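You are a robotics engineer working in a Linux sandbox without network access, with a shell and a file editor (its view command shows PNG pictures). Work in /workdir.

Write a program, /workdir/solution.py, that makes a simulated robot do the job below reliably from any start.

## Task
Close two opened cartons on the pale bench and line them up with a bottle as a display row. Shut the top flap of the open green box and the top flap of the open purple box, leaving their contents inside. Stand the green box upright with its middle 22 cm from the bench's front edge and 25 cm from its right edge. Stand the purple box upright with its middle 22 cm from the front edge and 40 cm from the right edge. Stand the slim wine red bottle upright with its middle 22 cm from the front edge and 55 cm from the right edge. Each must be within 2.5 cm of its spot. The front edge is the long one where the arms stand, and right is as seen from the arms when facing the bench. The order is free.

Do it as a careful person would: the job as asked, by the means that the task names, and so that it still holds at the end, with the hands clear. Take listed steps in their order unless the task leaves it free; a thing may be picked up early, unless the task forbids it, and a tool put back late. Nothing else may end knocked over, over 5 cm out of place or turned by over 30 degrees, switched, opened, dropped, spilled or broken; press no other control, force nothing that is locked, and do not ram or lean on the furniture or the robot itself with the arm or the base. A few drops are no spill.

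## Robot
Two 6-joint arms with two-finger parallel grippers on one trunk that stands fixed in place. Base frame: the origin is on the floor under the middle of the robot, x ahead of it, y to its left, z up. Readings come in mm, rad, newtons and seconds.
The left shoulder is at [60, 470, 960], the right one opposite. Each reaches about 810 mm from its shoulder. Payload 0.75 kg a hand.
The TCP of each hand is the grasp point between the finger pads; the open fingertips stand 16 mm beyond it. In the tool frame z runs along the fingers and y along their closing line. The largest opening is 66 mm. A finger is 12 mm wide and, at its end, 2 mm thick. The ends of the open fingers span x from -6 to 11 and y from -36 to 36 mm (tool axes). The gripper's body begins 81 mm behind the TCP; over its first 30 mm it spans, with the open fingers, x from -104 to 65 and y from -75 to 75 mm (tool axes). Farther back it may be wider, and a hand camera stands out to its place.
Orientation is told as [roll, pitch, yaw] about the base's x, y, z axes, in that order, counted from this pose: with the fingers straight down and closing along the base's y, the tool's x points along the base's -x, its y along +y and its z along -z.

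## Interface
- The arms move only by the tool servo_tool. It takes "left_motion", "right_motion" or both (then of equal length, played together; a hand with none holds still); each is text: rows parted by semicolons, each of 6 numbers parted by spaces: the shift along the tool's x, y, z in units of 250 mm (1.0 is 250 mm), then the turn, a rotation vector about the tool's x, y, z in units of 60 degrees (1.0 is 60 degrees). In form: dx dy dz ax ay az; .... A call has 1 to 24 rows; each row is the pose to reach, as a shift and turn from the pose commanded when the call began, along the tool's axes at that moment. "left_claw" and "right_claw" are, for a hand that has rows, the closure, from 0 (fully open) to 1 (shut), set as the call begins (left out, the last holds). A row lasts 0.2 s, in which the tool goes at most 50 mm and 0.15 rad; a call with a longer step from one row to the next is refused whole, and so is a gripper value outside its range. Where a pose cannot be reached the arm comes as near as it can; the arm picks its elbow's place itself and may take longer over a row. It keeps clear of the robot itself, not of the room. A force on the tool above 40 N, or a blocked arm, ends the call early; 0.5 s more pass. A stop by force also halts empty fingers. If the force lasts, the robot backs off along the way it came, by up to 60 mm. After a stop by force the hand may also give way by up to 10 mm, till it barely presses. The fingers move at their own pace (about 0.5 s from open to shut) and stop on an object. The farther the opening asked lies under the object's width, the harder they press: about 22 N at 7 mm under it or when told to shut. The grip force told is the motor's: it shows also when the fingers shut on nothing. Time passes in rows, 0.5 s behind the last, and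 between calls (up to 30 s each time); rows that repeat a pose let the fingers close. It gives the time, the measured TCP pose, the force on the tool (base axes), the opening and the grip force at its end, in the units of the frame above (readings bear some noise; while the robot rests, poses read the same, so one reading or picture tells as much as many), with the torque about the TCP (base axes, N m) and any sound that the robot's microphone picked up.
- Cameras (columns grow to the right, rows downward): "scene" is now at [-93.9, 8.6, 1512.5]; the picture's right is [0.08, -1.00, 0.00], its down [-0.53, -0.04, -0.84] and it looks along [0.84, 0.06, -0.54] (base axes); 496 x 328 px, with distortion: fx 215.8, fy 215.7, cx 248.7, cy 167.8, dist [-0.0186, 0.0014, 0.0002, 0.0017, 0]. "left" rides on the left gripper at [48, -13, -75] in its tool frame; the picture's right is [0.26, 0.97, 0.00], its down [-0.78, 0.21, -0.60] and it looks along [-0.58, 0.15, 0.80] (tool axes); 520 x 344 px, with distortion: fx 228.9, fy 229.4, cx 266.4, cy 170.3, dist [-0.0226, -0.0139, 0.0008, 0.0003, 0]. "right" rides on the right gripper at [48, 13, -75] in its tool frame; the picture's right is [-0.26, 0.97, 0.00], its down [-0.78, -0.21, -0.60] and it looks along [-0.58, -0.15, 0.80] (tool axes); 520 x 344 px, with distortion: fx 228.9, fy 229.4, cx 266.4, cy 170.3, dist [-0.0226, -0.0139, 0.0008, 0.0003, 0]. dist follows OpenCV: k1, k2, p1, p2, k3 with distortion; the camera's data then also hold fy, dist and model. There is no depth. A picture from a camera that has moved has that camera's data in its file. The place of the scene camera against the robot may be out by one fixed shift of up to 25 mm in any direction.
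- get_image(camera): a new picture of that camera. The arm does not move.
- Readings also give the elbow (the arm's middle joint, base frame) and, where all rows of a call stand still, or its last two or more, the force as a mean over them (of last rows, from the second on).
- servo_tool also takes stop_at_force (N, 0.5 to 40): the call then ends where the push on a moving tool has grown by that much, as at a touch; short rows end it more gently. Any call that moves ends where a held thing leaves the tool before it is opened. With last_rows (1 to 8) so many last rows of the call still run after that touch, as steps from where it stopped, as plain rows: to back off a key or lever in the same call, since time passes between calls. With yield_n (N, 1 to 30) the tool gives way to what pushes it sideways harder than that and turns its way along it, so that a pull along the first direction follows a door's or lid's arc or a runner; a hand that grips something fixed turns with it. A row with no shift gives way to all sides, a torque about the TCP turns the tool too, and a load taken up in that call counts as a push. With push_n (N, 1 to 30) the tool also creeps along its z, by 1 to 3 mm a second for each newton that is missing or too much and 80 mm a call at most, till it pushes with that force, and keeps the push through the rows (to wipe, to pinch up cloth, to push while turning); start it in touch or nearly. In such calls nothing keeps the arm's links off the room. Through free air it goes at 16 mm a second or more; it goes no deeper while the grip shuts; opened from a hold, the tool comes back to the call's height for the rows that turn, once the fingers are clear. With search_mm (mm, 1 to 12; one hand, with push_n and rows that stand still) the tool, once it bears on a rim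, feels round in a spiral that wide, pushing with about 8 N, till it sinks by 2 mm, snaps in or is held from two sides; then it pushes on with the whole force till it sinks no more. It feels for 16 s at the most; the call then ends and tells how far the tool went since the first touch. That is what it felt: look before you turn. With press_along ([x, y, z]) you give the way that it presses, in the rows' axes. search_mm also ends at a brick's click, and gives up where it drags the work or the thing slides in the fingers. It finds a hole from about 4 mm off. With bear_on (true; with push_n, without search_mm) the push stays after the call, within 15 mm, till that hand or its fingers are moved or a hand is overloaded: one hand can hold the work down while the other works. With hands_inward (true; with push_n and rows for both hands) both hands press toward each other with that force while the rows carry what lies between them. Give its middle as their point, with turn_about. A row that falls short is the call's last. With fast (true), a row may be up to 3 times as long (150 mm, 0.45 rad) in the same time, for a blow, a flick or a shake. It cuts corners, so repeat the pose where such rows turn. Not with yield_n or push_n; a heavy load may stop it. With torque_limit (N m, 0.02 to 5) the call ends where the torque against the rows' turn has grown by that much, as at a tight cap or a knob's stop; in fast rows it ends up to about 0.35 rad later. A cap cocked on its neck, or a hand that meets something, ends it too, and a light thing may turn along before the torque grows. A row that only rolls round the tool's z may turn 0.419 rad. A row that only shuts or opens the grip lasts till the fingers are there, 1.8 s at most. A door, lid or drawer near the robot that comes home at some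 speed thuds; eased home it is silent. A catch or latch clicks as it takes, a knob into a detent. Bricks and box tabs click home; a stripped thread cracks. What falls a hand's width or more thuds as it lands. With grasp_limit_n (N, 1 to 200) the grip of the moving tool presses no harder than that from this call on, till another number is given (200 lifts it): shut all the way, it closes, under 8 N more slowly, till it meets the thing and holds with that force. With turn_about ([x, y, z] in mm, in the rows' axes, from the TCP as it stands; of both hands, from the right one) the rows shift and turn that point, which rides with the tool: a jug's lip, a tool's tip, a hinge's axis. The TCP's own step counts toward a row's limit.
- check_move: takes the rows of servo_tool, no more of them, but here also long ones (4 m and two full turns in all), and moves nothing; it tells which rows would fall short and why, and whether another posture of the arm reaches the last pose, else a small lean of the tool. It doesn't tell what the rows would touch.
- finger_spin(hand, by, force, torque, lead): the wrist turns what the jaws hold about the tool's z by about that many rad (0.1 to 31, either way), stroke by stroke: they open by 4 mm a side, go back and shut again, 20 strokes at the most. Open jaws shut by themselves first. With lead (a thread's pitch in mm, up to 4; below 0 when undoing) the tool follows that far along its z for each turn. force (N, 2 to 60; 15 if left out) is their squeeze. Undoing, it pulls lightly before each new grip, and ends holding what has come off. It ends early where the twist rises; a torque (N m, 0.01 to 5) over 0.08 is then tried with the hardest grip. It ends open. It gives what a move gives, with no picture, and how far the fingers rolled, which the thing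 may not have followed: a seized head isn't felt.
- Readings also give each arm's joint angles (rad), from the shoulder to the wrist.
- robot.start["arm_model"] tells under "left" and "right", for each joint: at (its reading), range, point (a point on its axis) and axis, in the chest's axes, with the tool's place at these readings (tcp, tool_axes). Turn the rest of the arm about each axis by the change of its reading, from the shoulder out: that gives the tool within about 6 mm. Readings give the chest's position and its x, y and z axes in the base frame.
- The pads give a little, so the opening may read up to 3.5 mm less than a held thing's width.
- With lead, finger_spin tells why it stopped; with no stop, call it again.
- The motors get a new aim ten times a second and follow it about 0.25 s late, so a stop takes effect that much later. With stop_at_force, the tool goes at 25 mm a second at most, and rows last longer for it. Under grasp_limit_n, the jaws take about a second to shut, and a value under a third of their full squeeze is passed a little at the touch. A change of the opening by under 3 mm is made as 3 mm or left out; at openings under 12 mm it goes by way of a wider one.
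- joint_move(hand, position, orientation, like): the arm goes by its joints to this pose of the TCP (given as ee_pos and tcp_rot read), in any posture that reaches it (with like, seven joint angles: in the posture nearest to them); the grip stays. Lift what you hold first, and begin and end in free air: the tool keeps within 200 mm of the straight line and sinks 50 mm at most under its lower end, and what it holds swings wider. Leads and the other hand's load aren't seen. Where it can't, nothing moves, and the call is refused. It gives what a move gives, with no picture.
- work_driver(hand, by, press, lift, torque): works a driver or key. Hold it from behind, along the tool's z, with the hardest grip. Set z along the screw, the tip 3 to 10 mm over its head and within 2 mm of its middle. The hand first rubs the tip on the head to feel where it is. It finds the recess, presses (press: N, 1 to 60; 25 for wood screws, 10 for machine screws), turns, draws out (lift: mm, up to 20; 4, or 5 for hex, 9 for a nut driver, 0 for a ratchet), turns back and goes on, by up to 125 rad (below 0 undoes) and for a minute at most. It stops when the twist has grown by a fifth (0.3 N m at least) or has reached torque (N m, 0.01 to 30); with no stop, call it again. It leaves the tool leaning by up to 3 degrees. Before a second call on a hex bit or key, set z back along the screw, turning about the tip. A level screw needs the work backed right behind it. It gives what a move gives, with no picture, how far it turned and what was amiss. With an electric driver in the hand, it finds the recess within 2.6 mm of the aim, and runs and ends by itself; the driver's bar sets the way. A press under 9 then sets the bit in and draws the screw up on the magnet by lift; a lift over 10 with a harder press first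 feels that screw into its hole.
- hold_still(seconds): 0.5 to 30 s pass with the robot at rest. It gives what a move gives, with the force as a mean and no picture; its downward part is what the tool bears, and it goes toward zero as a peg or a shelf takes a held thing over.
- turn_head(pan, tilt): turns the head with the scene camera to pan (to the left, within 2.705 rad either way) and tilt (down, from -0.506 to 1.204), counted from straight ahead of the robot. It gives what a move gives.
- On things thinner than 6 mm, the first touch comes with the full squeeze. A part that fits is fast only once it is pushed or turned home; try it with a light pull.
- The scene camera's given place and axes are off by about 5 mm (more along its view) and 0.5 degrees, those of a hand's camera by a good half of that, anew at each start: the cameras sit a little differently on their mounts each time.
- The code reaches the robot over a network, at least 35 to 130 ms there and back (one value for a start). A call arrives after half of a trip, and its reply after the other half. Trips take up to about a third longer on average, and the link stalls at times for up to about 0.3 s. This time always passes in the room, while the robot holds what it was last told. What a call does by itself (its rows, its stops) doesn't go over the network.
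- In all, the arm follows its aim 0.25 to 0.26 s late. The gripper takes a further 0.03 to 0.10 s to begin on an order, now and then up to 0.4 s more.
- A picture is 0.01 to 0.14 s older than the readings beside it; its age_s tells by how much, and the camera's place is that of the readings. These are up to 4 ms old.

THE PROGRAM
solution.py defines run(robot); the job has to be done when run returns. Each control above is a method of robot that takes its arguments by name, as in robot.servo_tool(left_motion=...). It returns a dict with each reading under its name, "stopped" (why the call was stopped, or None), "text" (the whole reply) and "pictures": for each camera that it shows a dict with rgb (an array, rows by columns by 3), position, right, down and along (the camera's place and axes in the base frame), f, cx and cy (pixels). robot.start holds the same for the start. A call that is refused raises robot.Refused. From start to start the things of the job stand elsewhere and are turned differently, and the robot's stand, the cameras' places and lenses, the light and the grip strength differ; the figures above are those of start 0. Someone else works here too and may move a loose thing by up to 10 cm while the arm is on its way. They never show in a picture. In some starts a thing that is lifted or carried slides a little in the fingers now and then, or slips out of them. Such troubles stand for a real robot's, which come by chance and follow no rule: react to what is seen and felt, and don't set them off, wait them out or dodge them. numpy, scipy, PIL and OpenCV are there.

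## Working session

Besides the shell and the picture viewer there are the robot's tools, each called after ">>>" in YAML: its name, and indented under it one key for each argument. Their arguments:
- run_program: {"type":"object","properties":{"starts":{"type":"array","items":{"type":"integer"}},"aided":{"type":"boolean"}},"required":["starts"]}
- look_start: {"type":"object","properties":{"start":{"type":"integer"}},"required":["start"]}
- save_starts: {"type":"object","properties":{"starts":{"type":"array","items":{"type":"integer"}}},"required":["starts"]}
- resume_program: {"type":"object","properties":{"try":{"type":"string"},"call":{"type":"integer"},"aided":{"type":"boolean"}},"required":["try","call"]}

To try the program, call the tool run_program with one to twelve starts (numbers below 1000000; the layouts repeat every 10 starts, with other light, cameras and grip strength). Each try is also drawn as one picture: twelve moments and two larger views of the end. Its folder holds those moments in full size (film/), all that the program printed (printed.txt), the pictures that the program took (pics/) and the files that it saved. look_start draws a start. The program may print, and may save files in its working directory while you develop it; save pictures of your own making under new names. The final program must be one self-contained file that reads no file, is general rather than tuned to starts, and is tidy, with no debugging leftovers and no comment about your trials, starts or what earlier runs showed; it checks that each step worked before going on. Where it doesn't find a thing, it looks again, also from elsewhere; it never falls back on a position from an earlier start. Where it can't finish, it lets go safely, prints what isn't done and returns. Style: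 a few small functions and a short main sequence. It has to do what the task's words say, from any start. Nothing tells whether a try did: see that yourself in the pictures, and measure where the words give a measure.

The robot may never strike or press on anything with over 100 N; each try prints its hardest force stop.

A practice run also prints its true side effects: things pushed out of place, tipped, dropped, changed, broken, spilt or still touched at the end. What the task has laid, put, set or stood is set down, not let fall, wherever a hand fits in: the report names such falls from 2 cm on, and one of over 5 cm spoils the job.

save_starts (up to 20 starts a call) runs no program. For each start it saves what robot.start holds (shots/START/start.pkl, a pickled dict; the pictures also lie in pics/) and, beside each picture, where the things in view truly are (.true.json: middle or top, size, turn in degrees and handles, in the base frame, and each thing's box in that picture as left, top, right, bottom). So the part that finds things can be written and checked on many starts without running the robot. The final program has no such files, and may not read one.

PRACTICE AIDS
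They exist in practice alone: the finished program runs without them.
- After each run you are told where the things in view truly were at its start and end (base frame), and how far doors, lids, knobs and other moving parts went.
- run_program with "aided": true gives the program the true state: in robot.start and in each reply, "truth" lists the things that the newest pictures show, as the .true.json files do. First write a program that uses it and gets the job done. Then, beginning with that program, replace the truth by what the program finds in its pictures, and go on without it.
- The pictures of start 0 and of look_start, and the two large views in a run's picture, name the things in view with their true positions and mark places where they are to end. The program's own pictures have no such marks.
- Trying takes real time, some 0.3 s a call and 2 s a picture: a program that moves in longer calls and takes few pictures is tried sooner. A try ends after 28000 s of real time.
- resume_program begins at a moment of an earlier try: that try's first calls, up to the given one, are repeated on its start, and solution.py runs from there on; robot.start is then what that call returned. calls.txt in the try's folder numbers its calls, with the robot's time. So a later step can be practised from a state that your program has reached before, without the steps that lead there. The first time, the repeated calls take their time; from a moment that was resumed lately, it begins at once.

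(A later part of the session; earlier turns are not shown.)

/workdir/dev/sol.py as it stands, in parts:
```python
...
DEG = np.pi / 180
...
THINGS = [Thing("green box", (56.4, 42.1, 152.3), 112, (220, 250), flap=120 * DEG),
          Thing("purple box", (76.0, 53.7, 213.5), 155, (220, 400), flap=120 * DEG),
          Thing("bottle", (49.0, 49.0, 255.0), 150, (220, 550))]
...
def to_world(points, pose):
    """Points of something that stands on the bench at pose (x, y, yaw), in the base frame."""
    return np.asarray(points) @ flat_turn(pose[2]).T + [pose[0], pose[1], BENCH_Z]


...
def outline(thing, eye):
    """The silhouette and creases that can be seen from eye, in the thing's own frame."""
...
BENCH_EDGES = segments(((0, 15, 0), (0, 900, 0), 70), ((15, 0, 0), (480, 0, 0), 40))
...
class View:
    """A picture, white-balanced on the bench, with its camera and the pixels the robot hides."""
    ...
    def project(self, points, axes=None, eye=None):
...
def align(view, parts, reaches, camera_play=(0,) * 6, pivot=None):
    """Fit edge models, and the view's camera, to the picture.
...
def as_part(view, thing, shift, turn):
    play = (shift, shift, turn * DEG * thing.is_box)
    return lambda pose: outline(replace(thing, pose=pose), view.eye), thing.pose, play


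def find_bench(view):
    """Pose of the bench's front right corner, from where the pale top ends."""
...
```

```bash
cd /workdir; sed -n 421,1000p dev/sol.py
```

```text
    def balls(self, poses, opening):
        """Balls (x, y, z, radius) that cover hand and arm at each of the poses."""
        finger = FINGER_BALLS + [0, opening / 2, 0, 0]
        hand = np.vstack([finger, finger * [1, -1, 1, 1], HAND_BALLS])
        centres = poses[:, None, :3] + np.einsum("nij,kj->nki", tool_axes(poses).as_matrix(), hand[:, :3])
        elbow = self.inverse(poses)[1]
        links = np.vstack([np.linspace(elbow, end, 9) for end in (centres[:, -1], self.shoulder + 0 * elbow)])
        return np.vstack([np.c_[centres.reshape(-1, 3), np.tile(hand[:, 3], len(poses))],
                          np.c_[links.reshape(-1, 3), np.full(18 * len(poses), 42)]])

    def send(self, commands, claw=None):
        """Play joint commands as rows of servo_tool, split so that no row is too long."""
        targets = [self.commanded]
        for place, axes in map(self.forward, commands):
            last, last_axes = targets[-1]
            turn = (last_axes.inv() * axes).as_rotvec()
            count = int(max(np.linalg.norm(place - last) / 45, np.linalg.norm(turn) / 0.13)) + 1
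            targets += [(last + (place - last) * t, last_axes * Rotation.from_rotvec(turn * t))
                        for t in np.arange(1, count + 1) / count]
        for first in range(1, len(targets), 24):
            part, (origin, axes) = targets[first:first + 24], self.commanded
            rows = [np.r_[axes.inv().apply(p - origin) / 250, (axes.inv() * a).as_rotvec() / (60 * DEG)]
                    for p, a in part]
            order = {f"{self.side}_motion": "; ".join(" ".join(f"{v:.5f}" for v in row) for row in rows)}
            if claw is not None:
                order[f"{self.side}_claw"] = claw
            self.reply, self.commanded = self.robot.servo_tool(**order), part[-1]
            if self.reply["stopped"] or "out of reach" in self.reply["text"]:
                reason = self.reply["stopped"] or "a pose was out of reach"
                self.anchor()
                raise Trouble(f"{self.side} arm: {reason}")

    def anchor(self):
        """After a call has ended early, command the pose that the arm is in."""
        self.commanded, self.lag.direction = (self.read("ee_pos"), self.read_axes()), np.zeros(6)
        try:
            self.reply = self.robot.joint_move(hand=self.side, position=self.read("ee_pos").tolist(),
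                                               orientation=self.read("tcp_rot").tolist(),
                                               like=self.read("joint angles").tolist())
        except self.robot.Refused:
            pass

    def follow(self, path, claw=None, free=True):
        before = self.joints()
        commands = self.lag.command(before, np.vstack([path, path[-1:]]), self.loaded)
        self.send(commands, claw)
        if free:
            self.lag.learn(commands[-1], before, self.joints(), self.loaded)

    def move(self, *poses, speed=130, claw=None, free=True):
        """Go through the poses in straight lines; free tells that nothing is to be touched."""
        path = between([self.pose(), *poses], speed * 0.2)[1:]
        if self.inverse(path)[2].max() > MAX_REACH + 22:
            raise Trouble(f"{self.side} arm: too far to reach")
        self.follow(self.inverse(path)[0], claw, free)

    def unfold(self):
        """Swing from the start posture to the rest pose."""
        self.follow(np.linspace(self.joints(), self.inverse(self.rest[None])[0][0], 20)[1:], claw=0)

    def set_claw(self, closure):
        """Open or shut the fingers while the joints sit unstrained where they are."""
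        self.lag.direction = np.zeros(6)
        self.follow(np.tile(self.joints(), (5, 1)), claw=closure, free=False)


# ------------------------------------------------------------------ keeping track

class World:
    """What is known of the bench and the things, and the looking that keeps it true."""

    def __init__(self, robot):
        self.robot = robot
        self.arms = [Arm(robot, "right"), Arm(robot, "left")]
        self.things = {thing.name: thing for thing in THINGS}
        self.bench = None
        self.head_shift, self.head_twist = np.zeros(3), np.eye(3)
        self.calibrated = set()

    def picture(self, camera):
        return self.robot.get_image(camera=camera)["pictures"][camera]

    def scene_view(self):
        view = View(self.picture("scene"))
        view.axes, view.eye = self.head_twist @ view.axes, view.eye + self.head_shift
        for arm in self.arms:
            balls = arm.balls(arm.pose()[None], arm.read("opening"))
            depths = (balls[:, :3] - view.eye) @ view.axes[:, 2]
            for (u, v), radius, depth in zip(view.project(balls[:, :3]), balls[:, 3], depths):
                cv2.circle(view.hidden, (round(u), round(v)), int(view.lens["f"] * (radius + 8) / max(depth, 250)), 1, -1)
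        return view

    def measure_bench(self, view):
        """Find the bench, and the scene camera's height over it from the things' known sizes."""
        (bench,), _ = align(view, [(lambda _: BENCH_EDGES, find_bench(view), (20, 20, 2 * DEG))], (3, 2))
        things = [find_thing(view, thing, bench) for thing in self.things.values()]
        if None in things:
            raise Trouble("not all three things are seen standing")
        axes, eye = view.axes, view.eye
        parts = [(lambda _: BENCH_EDGES, bench, (40, 40, 2 * DEG))] + [as_part(view, t, 40, 5) for t in things]
        poses, _ = align(view, parts, (3, 3, 2, 2, 2), (0, 0, 16, 0.4 * DEG, 0.4 * DEG, 0))
        self.bench, self.head_shift, self.head_twist = poses[0], view.eye - eye, view.axes @ axes.T

    def survey(self):
        """Find all things with the scene camera, from other head angles too if need be."""
        for pan, tilt in ((-0.1, 0.72), (0.2, 0.62), (-0.35, 0.8)):
            self.robot.turn_head(pan=pan, tilt=tilt)
            view = self.scene_view()
            try:
                if self.bench is None:
                    self.measure_bench(view)
                found = {name: find_thing(view, thing, self.bench) for name, thing in self.things.items()}
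                self.things.update({name: thing for name, thing in found.items() if thing})
                missing = [name for name, thing in found.items() if not thing]
                if not missing:
                    return
                reason = f"not seen standing: {', '.join(missing)}"
            except Trouble as trouble:
                reason = str(trouble)
        raise Trouble(reason)

    def check_unmoved(self, held=None):
        """Raise if a thing is seen standing somewhere else than it did."""
        view = self.scene_view()
        for name, thing in self.things.items():
            found = name != held and find_thing(view, thing, self.bench)
            if found and distance(found.pose, thing.pose) > 18:
                self.things[name] = found
                raise Trouble(f"the {name} has been moved")

    def hand_view(self, arm):
        """A hand camera's picture, with the camera's mount measured against the open fingers."""
        view = View(self.picture(arm.side))
        read_axes, place = arm.read_axes().as_matrix(), arm.read("ee_pos")
        view.axes, view.eye = read_axes.T @ view.axes, (view.eye - place) @ read_axes + [0, 0, BENCH_Z]
        align(view, [(lambda _: FINGER_EDGES, (0, 0, 0), (0, 0, 0))], (25, 18, 12, 8, 5, 3, 2),
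              (3, 3, 3, 0.3 * DEG, 0.3 * DEG, 0.3 * DEG))
        for mirror in (1, -1):
            corners = view.project(FINGER_HULL * [1, mirror, 1] + [0, 0, BENCH_Z])
            cv2.fillConvexPoly(view.hidden, cv2.convexHull(np.int32(corners)), 1)
        view.hidden = cv2.dilate(view.hidden, np.ones((9, 9), np.uint8))
        axes = arm.twist.as_matrix() @ read_axes
        view.axes, view.eye = axes @ view.axes, place + arm.offset + axes @ (view.eye - [0, 0, BENCH_Z])
        return view

    def sight(self, arm, name):
        """Measure with the hand's camera how the hand truly stands to a thing in front of it."""
        view, thing = self.hand_view(arm), self.things[name]
        axes, lens_to_tcp = view.axes, arm.pose()[:3] - view.eye
        span = np.arange(-48, 49, 3)
        seen, score = search(view, thing, grid(span, span) + thing.pose[:2])
        if arm not in self.calibrated or distance(seen.pose, thing.pose) > 12:
            view.eye = view.eye + np.r_[np.subtract(thing.pose, seen.pose)[:2], 0]
        turn = (1.0 if arm in self.calibrated else 3.5) * DEG
        _, (match,) = align(view, [as_part(view, thing, 0, 4)], (20, 14, 10, 6, 4),
                            (15, 15, 4, turn, turn, turn), view.eye + lens_to_tcp)
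        parts = [as_part(view, thing, 0, 4), (lambda _: BENCH_EDGES, self.bench, (3, 3, 0))]
        parts += [as_part(view, other, 2, 3) for other in self.things.values() if other is not thing]
        poses, matches = align(view, parts, (5, 3, 2, 2), (8, 8, 4, turn, turn, turn), view.eye + lens_to_tcp)
        change = view.axes @ axes.T
        offset = view.eye + change @ lens_to_tcp - arm.read("ee_pos")
        if score < 0.3 or matches[0] < 0.55:
            raise Trouble(f"the {arm.side} hand does not see the {name} where it stood")
        if arm in self.calibrated and np.linalg.norm(offset - arm.offset) > 20:
            raise Trouble(f"the {name} has been moved")
        arm.offset, arm.twist = offset, Rotation.from_matrix(change) * arm.twist
        self.things[name] = replace(thing, pose=poses[0])
        self.calibrated.add(arm)
        for other in set(self.arms) - self.calibrated:
            other.offset = offset * [1, 1, 0]
        return view

    def inspect(self, arm, name):
        """Sight a thing from above its top, and see how its flap stands."""
        view, thing = self.sight(arm, name), self.things[name]
        if thing.is_box:
            angle = flap_angle(view, thing) or 120 * DEG * mouth_shows(view, thing)
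            self.things[name] = replace(thing, flap=angle)
        return self.things[name]

    def on_bench(self, spot):
        return tuple(to_world([*spot, 0], self.bench)[:2])

    def undone(self, things):
        return ([f"the {t.name} is not shut" for t in things.values() if t.is_open]
                + [f"the {t.name} is not at its spot" for t in things.values()
                   if not t.pose or distance(t.pose, self.on_bench(t.spot)) > TOLERANCE])


def distance(a, b):
    return np.hypot(a[0] - b[0], a[1] - b[1])


# ------------------------------------------------------------------ planning

def gaps(balls, thing):
    """Distance of each ball from a standing thing, its open flap or pump head included."""
    depth, width, height = thing.size
    blocks = [((0, 0, height / 2), (depth / 2, width / 2 + 1, height / 2))]
    if thing.is_open:
        blocks.append(((0, 0.65 * width, height + 26), (depth / 2, 0.35 * width, 26)))
    elif not thing.is_box:
        blocks.append(((0, 0, height - 8), (33, 33, 8)))
    local = to_local(balls[:, :3], thing.pose)
    return np.min([np.linalg.norm(np.maximum(np.abs(local - middle) - half, 0), axis=1)
                   for middle, half in blocks], axis=0) - balls[:, 3]


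def is_clear(arm, poses, obstacles, margin, opening=66):
    path = between(poses, 15)
    if not arm.reaches(path, 12 - min(margin, 12)):
        return False
    balls = arm.balls(path, opening)
    return all(gaps(balls, thing).min() > margin for thing in obstacles)


def stations(thing, heading):
    """Hand poses on the way to a thing: to look at it, just in front of it, and around it."""
    depth, _, height = thing.size
    ahead = np.array([np.cos(heading), np.sin(heading)])
    return [np.r_[thing.pose[:2] - ahead * back, BENCH_Z + z, heading, GRIP_PITCH]
            for back, z in ((depth / 2 + 75, min(height + 20, 235)), (depth / 2 + 32, thing.grip),
                            (4 * thing.is_box, thing.grip))]


def way_in(arm, look, things, margin):
    """A clear way from the arm's rest to a pose, or None."""
    behind = look - np.r_[50 * np.cos(look[3]), 50 * np.sin(look[3]), 0, 0, 0]
    for room in (margin + 30, margin + 15, margin):
        for via in ([], *([np.r_[p[:2], z, p[3:]]] for z in (1140, 1210) for p in (behind, look))):
            if is_clear(arm, [arm.rest, *via, look], things, room):
                return [*via, look]
    return None


def grip_headings(thing):
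    if not thing.is_box:
        return np.array([0, -15, 15, -30, 30, -45, 45, -60, 60]) * DEG
    square = (thing.pose[2] + np.pi / 2) % np.pi - np.pi / 2
    return square + np.array([0, 6, -6, 11, -11, 15, -15] if thing.size[1] < 50 else [0, 4, -4]) * DEG


def carry_routes(world, start, goal):
    """Ways over the bench from start to goal, as lists of places in between."""
    (u0, v0, _), (u1, v1, _) = to_local([[*start[:2], 0], [*goal[:2], 0]], world.bench)
    lead = np.clip(v1 - v0, -100, 100) * 0.4
    routes = [[], [(u0, v1)], [(u1, v0)]]
    routes += [[(lane, v0 + cut), (lane, v1 - cut)] for lane in (115, 65) for cut in (lead, 0)]
    return [[world.on_bench(spot) for spot in route] for route in routes]


def plan_carry(world, arm, things, name, goal, margin, headings=None):
    """Poses with which the arm takes a thing to goal, as (way in, poses while carried), or None."""
    thing, others = things[name], [t for t in things.values() if t.name != name]

    def access(there, heading):
        poses = stations(there, heading)
        return is_clear(arm, poses, others, margin) and way_in(arm, poses[0], others + [there], margin)

    for heading in grip_headings(thing) if headings is None else headings:
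        way = access(thing, heading)
        if way:
            break
    else:
        return None
    lift = [0, 0, CARRY_HEIGHT, 0, 0]
    first = stations(thing, heading)[2] + lift
    for final in world.bench[2] + np.array([0, 6, -6, 12, -12, 20, -20, 30, -30]) * DEG:
        placed = replace(thing, pose=(*goal, final))
        last = stations(placed, final)[2] + lift
        for route in carry_routes(world, thing.pose, goal) if access(placed, final) else []:
            poses = np.linspace(first, last, len(route) + 2)
            poses[1:-1, :2] = np.reshape(route, (-1, 2))
            path = between(poses, 15)
            ends = (thing.size[0] - thing.size[1]) / 2 * np.c_[np.cos(path[:, 3]), np.sin(path[:, 3])]
            load = np.array([(*p, BENCH_Z + 50, 0.6 * thing.size[1]) for s in (-1, 1) for p in path[:, :2] + s * ends])
            if all(gaps(load, t).min() > margin + 8 for t in others) and is_clear(arm, poses, others, margin):
                return way, poses
    return None


def plan_shut(arm, things, name, margin):
    """Poses with which a fingertip folds a flap over, as (way in, poses of the stroke), or None."""
    box, others = things[name], [t for t in things.values() if t.name != name]
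    depth, width, height = box.size
    square = grip_headings(box)[0]
    front = -np.sign(np.cos(square - box.pose[2]))
    stroke = [(front * (depth / 2 + 35), width / 2 + 55, 10), (front * 8, width / 2 + 55, 5),
              (front * 8, width / 2 + 22, 0.5 * width), (front * 8, 0, 0.55 * width),
              (front * 8, 13 - width / 2, 18)]
    tips = to_world(np.add(stroke, [0, 0, height]), box.pose)
    look = stations(box, square)[0]
    way = way_in(arm, look, things.values(), margin)
    for turn, pitch in itertools.product((0, 15, -15), (40, 30)) if way else ():
        poses = np.c_[tips, np.tile([square + turn * DEG, pitch * DEG], (len(tips), 1))]
        poses[:, :3] -= tool_axes(poses).apply([0, 0, 16])
        around = [look, *poses, poses[-1] - [0, 0, 25, 0, 0], poses[-1] + [0, 0, 25, 0, 0], look]
        if arm.reaches(poses, -2 * margin) and is_clear(arm, around, others, margin, opening=0):
            return way, poses
    return None


def possible_steps(world, things, margin):
    """Each step that can be done now, as (arm, name, goal or None to shut, way in), and its outcome."""
    for name, thing in things.items():
        goals = [None] * int(thing.is_open) + [world.on_bench(spot) for spot in [thing.spot, *PARKING]]
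        for goal in goals:
            if goal and distance(goal, thing.pose) <= TOLERANCE:
                continue
            if goal and any(distance(goal, t.pose) < 75 for t in things.values() if t is not thing):
                continue
            yield name, goal


def next_step(world, margin):
    """First of the fewest steps that finish the job: (arm, name, goal or None to shut it, way in)."""
    queue, tried, count = [], set(), itertools.count()

    def expand(things, depth, first):
        for name, goal in possible_steps(world, things, margin):
            change = {"pose": (*goal, world.bench[2])} if goal else {"flap": 0.0}
            after = {**things, name: replace(things[name], **change)}
            heapq.heappush(queue, (depth + 1.2 * len(world.undone(after)), next(count),
                                   depth, things, name, goal, after, first))

    expand(world.things, 1, None)
    for _ in range(600):
        if not queue:
            break
        _, _, depth, things, name, goal, after, first = heapq.heappop(queue)
        if tuple(after.values()) in tried:
            continue
        for arm in sorted(world.arms, key=lambda a: distance(a.shoulder, goal or things[name].pose)):
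            plan = plan_carry(world, arm, things, name, goal, margin) if goal else plan_shut(arm, things, name, margin)
            if plan:
                step = first or (arm, name, goal, plan[0])
                if not world.undone(after):
                    return step
                tried.add(tuple(after.values()))
                expand(after, depth + 1, step)
                break
    return None


# ------------------------------------------------------------------ doing

def press_down(arm, pose):
    """Lower the hand slowly toward pose and on, till what is under it stops it. Gives that height."""
    arm.move(pose - [0, 0, 7, 0, 0], speed=15, free=False)
    for beyond in (14, 20, 26):
        height = arm.pose()[2]
        arm.follow(arm.inverse(np.r_[pose[:2], min(pose[2], height) - beyond, pose[3:]][None])[0], free=False)
        if height - arm.pose()[2] < 1.5 and arm.pose()[2] < pose[2] + 6:
            break
    return arm.pose()[2]


def shut(world, arm, name):
    look = arm.pose()
    plan = plan_shut(arm, world.things, name, 4)
    if not plan:
        raise Trouble(f"no room to shut the {name}")
    stroke = plan[1]
    arm.move(stroke[0], speed=80, claw=1)
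    arm.move(stroke[1], speed=60)
    world.check_unmoved()
    for pose in stroke[2:]:
        arm.move(pose, speed=35)
    press_down(arm, stroke[-1] - [0, 0, 18, 0, 0])
    arm.move(stroke[-1] + [0, 0, 18, 0, 0], speed=50)
    arm.move(look, speed=80)
    arm.set_claw(0)
    if world.inspect(arm, name).is_open:
        raise Trouble(f"the flap of the {name} is still up")


def take(world, arm, name, heading):
    thing = world.things[name]
    _, near, around = stations(thing, heading)
    arm.move(near + (near - around) * 0.4, near, speed=60)
    world.sight(arm, name)
    for pose in np.linspace(near, around, 5)[[1, 2, 4]]:
        arm.move(pose, speed=35)
    arm.set_claw(1)
    if not thing.size[1] - 14 < arm.read("opening") < thing.size[1] + 6:
        raise Trouble(f"the {name} is not in the fingers")
    arm.loaded = True


def set_down(arm, pose):
    press_down(arm, pose)
    arm.loaded = False
    arm.set_claw(1)
    arm.set_claw(0)


def carry(world, arm, name, goal):
    plan = plan_carry(world, arm, world.things, name, goal, 4)
    if not plan:
        raise Trouble(f"no room to move the {name}")
    poses = plan[1]
    take(world, arm, name, poses[0][3])
    try:
        arm.move(poses[0], speed=30)
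        world.check_unmoved(held=name)
        for pose in between(poses, 90)[1:]:
            arm.move(pose, speed=60)
        set_down(arm, poses[-1] - [0, 0, CARRY_HEIGHT, 0, 0])
    finally:
        x, y, _, heading, _ = arm.pose()
        world.things[name] = replace(world.things[name], pose=(x, y, heading))
    look, near, _ = stations(world.things[name], poses[-1][3])
    arm.move(near, speed=40)
    arm.move(look, speed=80)


def withdraw(world, arm, name):
    """Set down what the hand holds, back away from the things and return to rest."""
    if arm.loaded:
        set_down(arm, np.r_[arm.pose()[:2], BENCH_Z + world.things[name].grip, arm.pose()[3:]])
    here = arm.pose()
    back = np.r_[-np.cos(here[3]), -np.sin(here[3]), 0, 0, 0]
    if here[4] > 24 * DEG:
        here = here + [0, 0, 30, 0, 0]
        arm.move(here, speed=40)
    elif arm.read("opening") < 60:
        arm.set_claw(0)
    for margin, length in itertools.product((12, 0), (0, 50, 90, 130)):
        way = way_in(arm, here + back * length, world.things.values(), margin)
        if way:
            break
    else:
        length, way = 90, [np.r_[(here + back * 90)[:2], 1210, here[3:]], here + back * 90]
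    if length:
        arm.move(way[-1], speed=40)
    arm.move(*way[-2::-1], arm.rest, claw=0)


def do_step(world, arm, name, goal, way):
    try:
        arm.move(*way, claw=0)
        world.check_unmoved()
        thing = world.inspect(arm, name)
        if goal:
            carry(world, arm, name, goal)
        elif thing.is_open:
            shut(world, arm, name)
    except Trouble as trouble:
        print(f"Trying again: {trouble}")
    for attempt in range(3):
        try:
            return withdraw(world, arm, name)
        except Trouble:
            if attempt == 2:
                raise


def run(robot):
    world = World(robot)
    try:
        for arm in world.arms:
            arm.unfold()
        world.survey()
        for _ in range(MAX_STEPS):
            if not world.undone(world.things):
                break
            step = next_step(world, 12) or next_step(world, 5)
            if not step:
                raise Trouble("no safe way to go on")
            do_step(world, *step)
            world.survey()
    except (Trouble, robot.Refused) as trouble:
        print(f"Stopped: {trouble}")
    print("; ".join(world.undone(world.things)) or "Both boxes are shut and the row stands.")
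```

```bash
cd /workdir; cat dev/hook.py; cat dev/t8.py; cat dev/mont.py; ls runs shots
```

```text
# ======== development wrapper
import pickle, time, traceback
np.set_printoptions(precision=1, suppress=True, linewidth=200)
_LOG=[]; _SEEN={}; _TRUE={}
def _truth(r):
    T=r.get('truth') or []; T=T['things'] if isinstance(T,dict) else T; s=''
    for t in T:
        if 'strip' in t['name']: _TRUE['bench']=(t['top'][0]-130,t['top'][1]-750)
        if 'box' in t['name'] or 'rinse' in t['name']:
            k={'sage':'green box','plum':'purple box','locked':'bottle'}[t['name'].split()[0]]
            if 'now' in t: k+=' flap'; _TRUE[k]=t['now']; d=f"{k[0]}flap {round(t['now'])}"
            else: _TRUE[k]=(*t['centre'][:2],t.get('yaw'),t['foot_top_z'][0]-860,t.get('tilt')); d=k[0]+str([int(v) for v in _TRUE[k]]).replace(' ','')
            if _SEEN.get(k)!=d: s+=' |'+d
            _SEEN[k]=d
    return s
class _Proxy:
    def __init__(s,r): s.r=r; s.start=r.start; s.Refused=r.Refused; s.n=0; _LOG.append(('start',{},dict(r.start))); print('start',_truth(r.start))
    def __getattr__(s,name):
        def f(**kw):
            s.n+=1
            try: r=getattr(s.r,name)(**kw)
            except s.Refused as e: print('REFUSED',name,e); _LOG.append((name,kw,None)); raise
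            _LOG.append((name,kw,dict(r))); t=f"  [{s.n}] {name[:5]} {kw.get('camera','')}"
            for h in('left','right'):
                if h+'_motion' in kw or kw.get('hand')==h:
                    t+=f"{h[0]} t={r['t']:.0f} {np.array(r[h+'_ee_pos']).round().astype(int)} F={np.linalg.norm(r[h+'_ft_force']):.0f}/{r[h+'_ft_force'][2]:.0f} o={r[h+'_opening']:.0f}"
            for l in r['text'].split('\n'):
                if not l.startswith(('t:','left_','right_','chest','head','taken','left joints','right joints')): t+=' <<'+l+'>>'
            print(t+_truth(r)); return {k:v for k,v in r.items() if k!='truth'}
        return f
def _wrap(owner,name,after=None,before=None):
    f=getattr(owner,name) if owner else globals()[name]
    def g(*a,**k):
        if before: before(*a,**k)
        t=time.process_time(); r=f(*a,**k)
        if after: after(r,time.process_time()-t,*a,**k)
        return r
    if owner: setattr(owner,name,g)
    else: globals()[name]=g
def _survey(r,dt,w):
    s=f'SURVEY bench {np.array(w.bench)*[1,1,1/DEG]} dz {w.head_shift[2]:.1f}'
    for t in w.things.values():
        uv=to_local([*t.pose[:2],0],w.bench)[:2]; s+=f' | {t.name[0]} {uv} y{t.pose[2]/DEG:.0f}'+(f' f{t.flap/DEG:.0f}' if t.is_box else '')
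        if t.name in _TRUE: s+=f' e{uv-np.subtract(_TRUE[t.name][:2],_TRUE["bench"])}'
    print(s)
_M=[]
_wrap(None,'align',lambda r,dt,*a,**k:_M.append(np.round(r[1],2).tolist()))
_wrap(None,'search',lambda r,dt,*a,**k:_M.append(round(float(r[1]),2)))
_wrap(World,'survey',_survey)
_wrap(World,'sight',lambda r,dt,w,arm,name:print('SIGHT',arm.side,name,'off',arm.offset,'tw',arm.twist.as_rotvec()/DEG,f'yaw {w.things[name].pose[2]/DEG:.1f}',_M),lambda *a:_M.clear())
_wrap(World,'inspect',lambda r,dt,w,arm,name:r.is_box and print('FLAP',name,round(r.flap/DEG),'true',_TRUE.get(name+' flap')))
_wrap(None,'next_step',lambda r,dt,*a:print('STEP',r and (r[0].side,r[1],r[2] and np.array(r[2]),len(r[3])),f'cpu {dt:.1f}'))
_wrap(Arm,'move',lambda r,dt,arm,*p,**k:print('      err',(arm.pose()-p[-1])*[1,1,1,1/DEG,1/DEG]))
_run=run
def run(robot):
    try: _run(_Proxy(robot))
    finally:
        if not getattr(robot,'replay',False) is True: pickle.dump(_LOG,open('log.pkl','wb'))
        print('.'*4000)
import sys,pickle,json,time
from sol import *
import sol
np.set_printoptions(precision=1,suppress=True,linewidth=200)
class Fake:
    Refused=ValueError
    def __init__(s,i): s.start=pickle.load(open(f'../shots/{i}/start.pkl','rb'))
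    def turn_head(s,**k): pass
    def get_image(s,camera): return s.start
for i in map(int,sys.argv[2:]) if sys.argv[2:] else range(20):
    w=World(Fake(i)); t0=time.time()
    T={t['name']:t for t in json.load(open(f'../shots/{i}/pics/000_scene.true.json'))['things']}
    b=np.array(T['bench front strip']['top'][:2])-[130,750]
    try: w.survey()
    except Trouble as e: print(i,e); continue
    s=f"{i} bench {np.array(w.bench[:2])-b} {w.bench[2]/DEG:.1f} dz {w.head_shift[2]:.1f}"
    for t,n in zip(w.things.values(),['sage green hair oil box','plum shampoo box','locked wine red rinse bottle']):
        s+=f" | {to_local([*t.pose[:2],0],w.bench)[:2]-(T[n]['centre'][:2]-b)} {t.pose[2]/DEG:.1f}"
    print(s,round(time.time()-t0,1))
    if sys.argv[1]=='plan':
        s=''
        while w.undone(w.things):
            st=next_step(w,12)
            if not st: s+=' NONE'; break
            a,n,g,way=st
            if g: p=plan_carry(w,a,w.things,n,g,12)[1]; s+=f" {a.side[0]}:{n[0]}->{to_local([*g,0],w.bench)[:2].round()} h{p[0][3]/DEG:.0f},{p[-1][3]/DEG:.0f} r{len(p)};"
            else: s+=f" {a.side[0]}:shut {n[0]};"
            w.things[n]=replace(w.things[n],**({'pose':(*g,p[-1][3])} if g else {'flap':0.}))
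        print('   ',s,round(time.time()-t0,1))
import sys
from PIL import Image
# usage: mont.py scale cols file[:l,t,r,b] ...
w=int(sys.argv[1]); cols=int(sys.argv[2]); ims=[]
for a in sys.argv[3:]:
    f,_,b=a.partition(':'); im=Image.open(f).convert('RGB')
    if b: im=im.crop(tuple(map(int,b.split(','))))
    ims.append(im.resize((w,int(w*im.height/im.width)),Image.LANCZOS))
h=max(i.height for i in ims)
W=Image.new('RGB',(w*cols,h*((len(ims)+cols-1)//cols)))
for k,im in enumerate(ims): W.paste(im,((k%cols)*w,(k//cols)*h))
W=W.point(lambda v:255*(v/255)**0.75)
W.save('/tmp/z.png')
runs:
002_start1
003_start3
004_start3
005_start3
006_start0
007_start14

shots:
0
1
10
11
12
13
14
15
16
17
18
19
2
3
4
5
6
7
8
9
```

```bash
cd /workdir; cat > dev/t9.py <<'EOF'
import json,sys
from PIL import Image
ims=[]
for i in range(20):
    T={t['name']:t for t in json.load(open(f'shots/{i}/pics/000_scene.true.json'))['things']}
    t=T['locked wine red rinse bottle']
    if i==0: print(t)
    k=[k for k in t if 'box' in k or 'pic' in k][0]
    l,tp,r,b=t[k]; cx,cy=(l+r)//2,(tp+b)//2
    im=Image.open(f'shots/{i}/pics/000_scene.png').convert('RGB').crop((cx-30,cy-45,cx+30,cy+45)).resize((180,270),Image.NEAREST)
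    ims.append(im)
W=Image.new('RGB',(1800,540))
for k,im in enumerate(ims): W.paste(im,((k%10)*180,(k//10)*270))
W.save('/tmp/z.png')
EOF
python3 dev/t9.py; ls runs/006_start0/pics | head -80
```

```text
{'name': 'locked wine red rinse bottle', 'centre': [424.0, 243.0, 987.0], 'size': [50.0, 60.0, 255.0], 'yaw': 157.0, 'tilt': 0, 'foot_top_z': [860.0, 1115.0], 'box': [178, 176, 204, 239]}
000_left.json
000_left.png
000_right.json
000_right.png
000_scene.json
000_scene.png
002_scene.json
002_scene.png
006_scene.json
006_scene.png
011_right.json
011_right.png
012_scene.json
012_scene.png
015_right.json
015_right.png
020_right.json
020_right.png
022_right.json
022_right.png
027_right.json
027_right.png
028_scene.json
028_scene.png
034_right.json
034_right.png
035_scene.json
035_scene.png
047_right.json
047_right.png
053_right.json
053_right.png
054_scene.json
054_scene.png
056_right.json
056_right.png
058_right.json
058_right.png
060_right.json
060_right.png
061_scene.json
061_scene.png
067_right.json
067_right.png
077_right.json
077_right.png
078_scene.json
078_scene.png
083_right.json
083_right.png
086_scene.json
086_scene.png
091_right.json
091_right.png
092_scene.json
092_scene.png
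096_right.json
096_right.png
101_right.json
101_right.png
103_right.json
103_right.png
108_right.json
108_right.png
109_scene.json
109_scene.png
115_right.json
115_right.png
116_scene.json
116_scene.png
128_right.json
128_right.png
133_right.json
133_right.png
134_scene.json
134_scene.png
136_right.json
136_right.png
138_right.json
138_right.png
```

View /tmp/z.png

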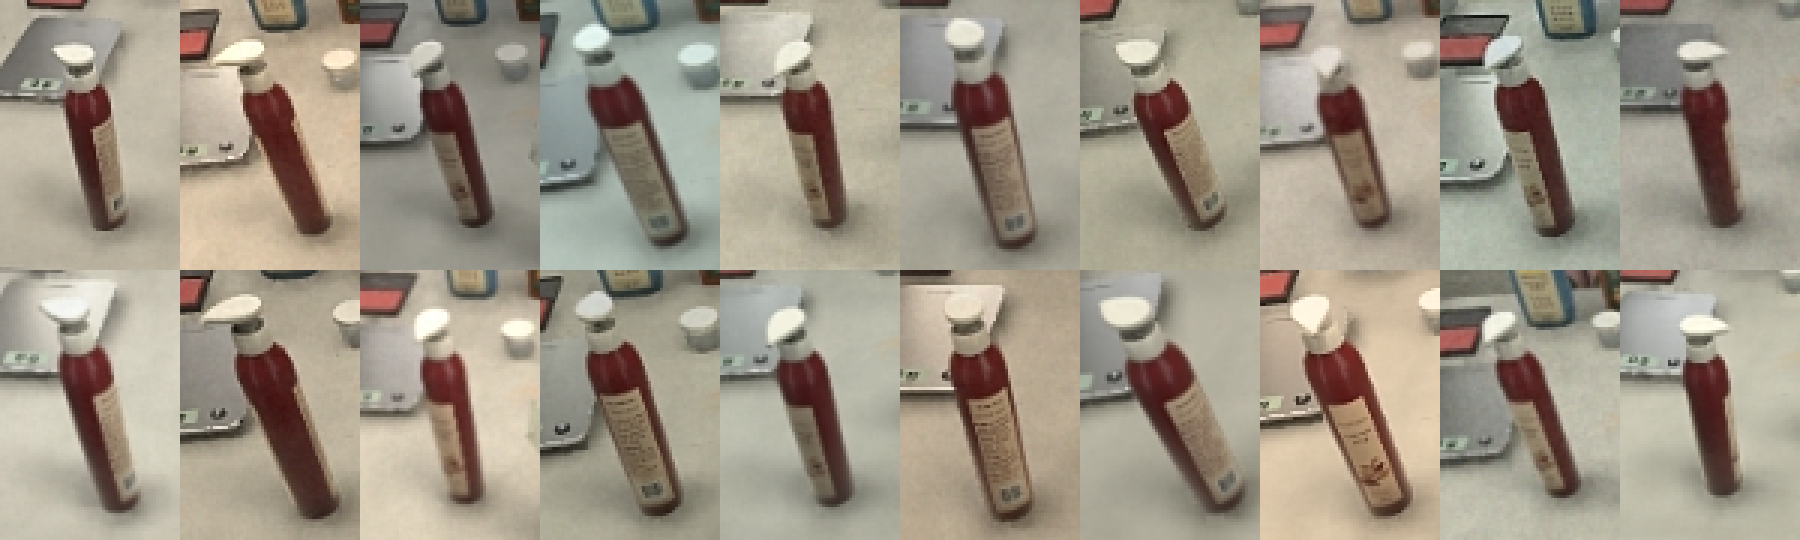

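```bash
cd /workdir; ls runs/006_start0/pics/*left.png; python3 dev/mont.py 520 3 $(ls runs/006_start0/pics/*left.png | tail -n +2)
```

```text
runs/006_start0/pics/000_left.png
runs/006_start0/pics/221_left.png
runs/006_start0/pics/226_left.png
runs/006_start0/pics/230_left.png
runs/006_start0/pics/232_left.png
runs/006_start0/pics/237_left.png
runs/006_start0/pics/242_left.png
runs/006_start0/pics/253_left.png
runs/006_start0/pics/259_left.png
```

View /tmp/z.png

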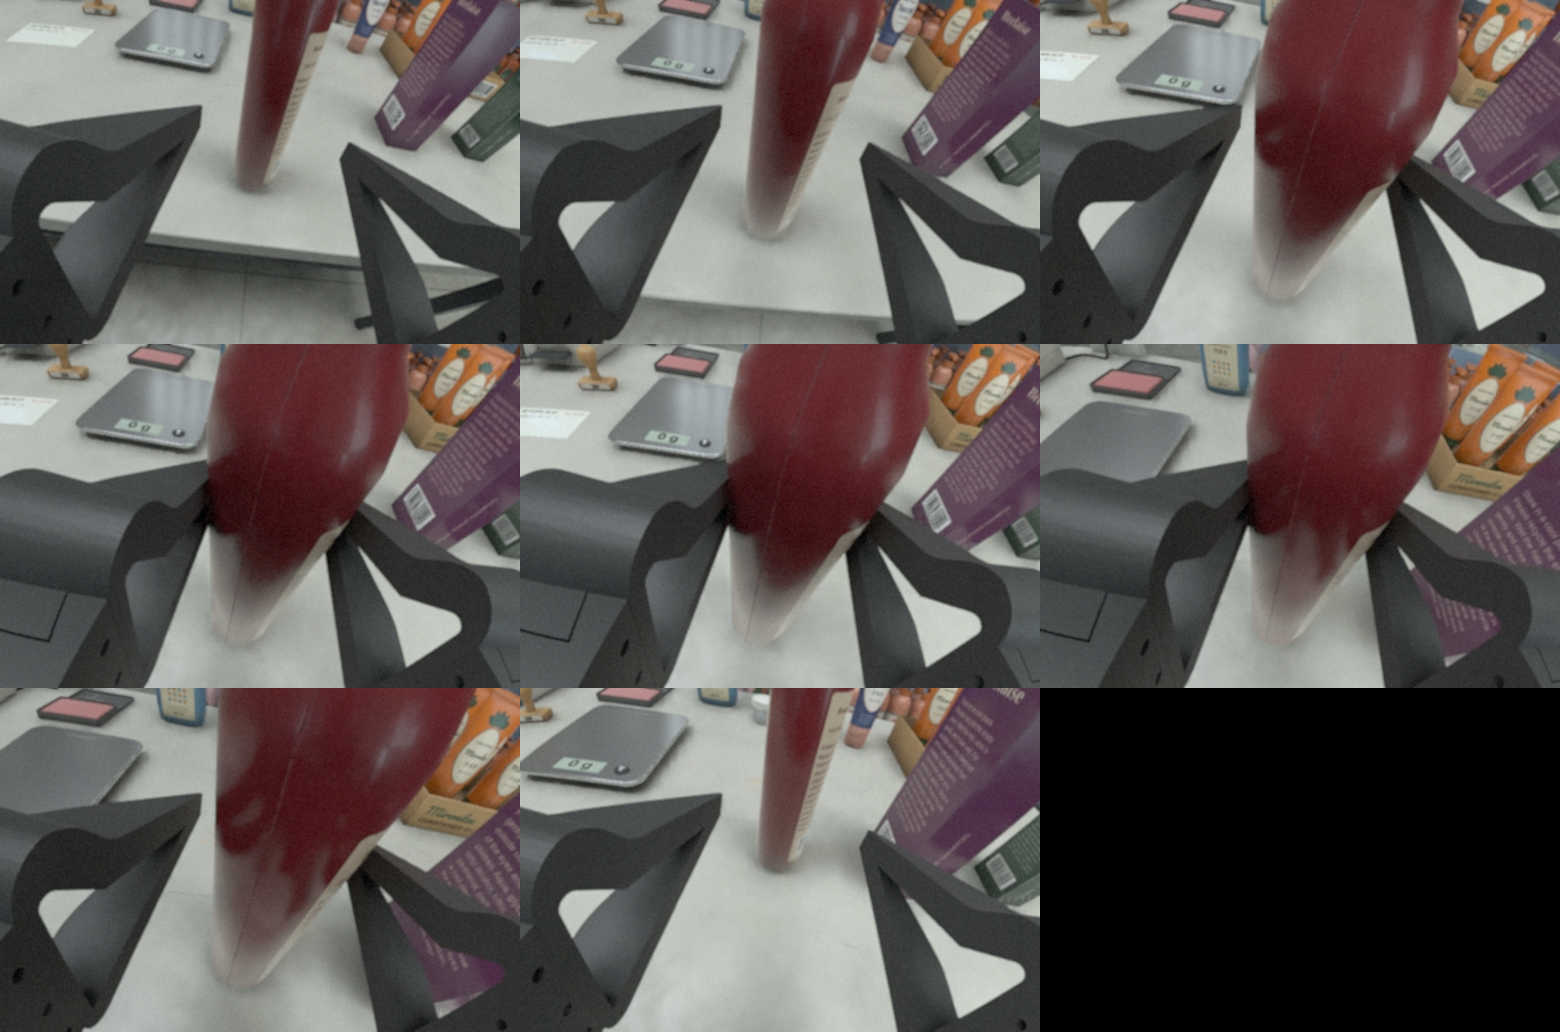

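```bash
cd /workdir/dev; cat > t10.py <<'EOF'
import sys,pickle,json,time
from sol import *
import sol
from PIL import Image
np.set_printoptions(precision=2,suppress=True,linewidth=200)
def truthview(i):
    st=pickle.load(open(f'../shots/{i}/start.pkl','rb'))
    T={t['name']:t for t in json.load(open(f'../shots/{i}/pics/000_scene.true.json'))['things']}
    b=(*(np.array(T['bench front strip']['top'][:2])-[130,750]),0)
    v=View(st['pictures']['scene'])
    th=[replace(t,pose=(*T[n]['centre'][:2],0)) for t,n in zip(THINGS,['sage green hair oil box','plum shampoo box','locked wine red rinse bottle'])]
    (fb,),_=align(v,[(lambda _:BENCH_EDGES,find_bench(v),(20,20,2*DEG))],(3,2))
    v.eye=v.eye+np.r_[np.subtract(b,fb)[:2],0]
    parts=[(lambda _:BENCH_EDGES,b,(0,0,0))]+[as_part(v,t,0,0) for t in th[:2]]
    _,m=align(v,parts,(6,4,3,2,2,2),(20,20,20,.5*DEG,.5*DEG,.5*DEG))
    return v,th,b,T,m
if __name__=='__main__':
    ims=[];V=[]
    for i in range(20):
        v,th,b,T,m=truthview(i); V.append((v,th,b,T))
        t=th[2]; c=v.project(to_world([0,0,130],t.pose)); l,tp=int(c[0])-22,int(c[1])-45
        S=7
        im=cv2.resize(np.ascontiguousarray(v.lens['rgb'][tp:tp+90,l:l+44]),None,fx=S,fy=S,interpolation=cv2.INTER_CUBIC)
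        for p in v.project(to_world(outline(t,v.eye)[0],t.pose)):
            cv2.circle(im,(int((p[0]-l+.5)*S),int((p[1]-tp+.5)*S)),1,(0,255,0),-1)
        ims.append(im); print(i,m,T['locked wine red rinse bottle']['yaw'],T['locked wine red rinse bottle']['size'])
    pickle.dump(V,open('/tmp/V.pkl','wb'))
    Image.fromarray(np.vstack([np.hstack(ims[:5]),np.hstack(ims[5:10])])).save('/tmp/z.png')
EOF
python3 t10.py
```

```text
0 [np.float64(0.9872086444283504), np.float64(0.9215560086655733), np.float64(0.81763299658816)] 157.0 [50.0, 60.0, 255.0]
1 [np.float64(0.9637873629782998), np.float64(0.9629527751988958), np.float64(0.8871890777154542)] -165.0 [50.0, 60.0, 255.0]
2 [np.float64(0.967864584706634), np.float64(0.9049842523198834), np.float64(0.8799804087333317)] -104.0 [50.0, 60.0, 255.0]
3 [np.float64(0.9650119785564018), np.float64(0.9752729083083038), np.float64(0.8755192291846708)] 96.0 [50.0, 60.0, 255.0]
4 [np.float64(0.9969579806933877), np.float64(0.9675769250974372), np.float64(0.882146242698235)] -110.0 [50.0, 60.0, 255.0]
5 [np.float64(0.9946946681649426), np.float64(0.9472422927138499), np.float64(0.8762062877719969)] 120.0 [50.0, 60.0, 255.0]
6 [np.float64(0.9935838214469374), np.float64(0.9419147382801291), np.float64(0.8780488356345835)] 141.0 [50.0, 60.0, 255.0]
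7 [np.float64(0.9517426841920164), np.float64(0.9731624586665452), np.float64(0.8453999107348221)] -77.0 [50.0, 60.0, 255.0]
8 [np.float64(0.9964391351703504), np.float64(0.805911856547932), np.float64(0.8599190401980186)] -106.0 [50.0, 60.0, 255.0]
9 [np.float64(0.9918870016866121), np.float64(0.9515263756248827), np.float64(0.8759227837078987)] 4.0 [50.0, 60.0, 255.0]
10 [np.float64(0.9954398961934069), np.float64(0.916288773460783), np.float64(0.7789625343030336)] 157.0 [50.0, 60.0, 255.0]
11 [np.float64(0.9784422495165502), np.float64(0.9127070536459502), np.float64(0.8880520528704566)] -165.0 [50.0, 60.0, 255.0]
12 [np.float64(0.9668629031980884), np.float64(0.8974233816403686), np.float64(0.8325213199664562)] -104.0 [50.0, 60.0, 255.0]
13 [np.float64(0.9801740025606689), np.float64(0.9696931553044669), np.float64(0.9079626068900041)] 96.0 [50.0, 60.0, 255.0]
14 [np.float64(0.9934977423150848), np.float64(0.9529932212177239), np.float64(0.8888266169758242)] -110.0 [50.0, 60.0, 255.0]
15 [np.float64(0.9962808682982821), np.float64(0.9513747053187345), np.float64(0.8831076102522725)] 120.0 [50.0, 60.0, 255.0]
16 [np.float64(0.9933654226828044), np.float64(0.903875789008302), np.float64(0.8562859484072718)] 141.0 [50.0, 60.0, 255.0]
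17 [np.float64(0.9558708702884481), np.float64(0.8835001787359807), np.float64(0.8863290595182862)] -77.0 [50.0, 60.0, 255.0]
18 [np.float64(0.9951161083232338), np.float64(0.884258689576563), np.float64(0.7759628748415279)] -106.0 [50.0, 60.0, 255.0]
19 [np.float64(0.9949953385207039), np.float64(0.9476984839217885), np.float64(0.9263650144423952)] 4.0 [50.0, 60.0, 255.0]
```

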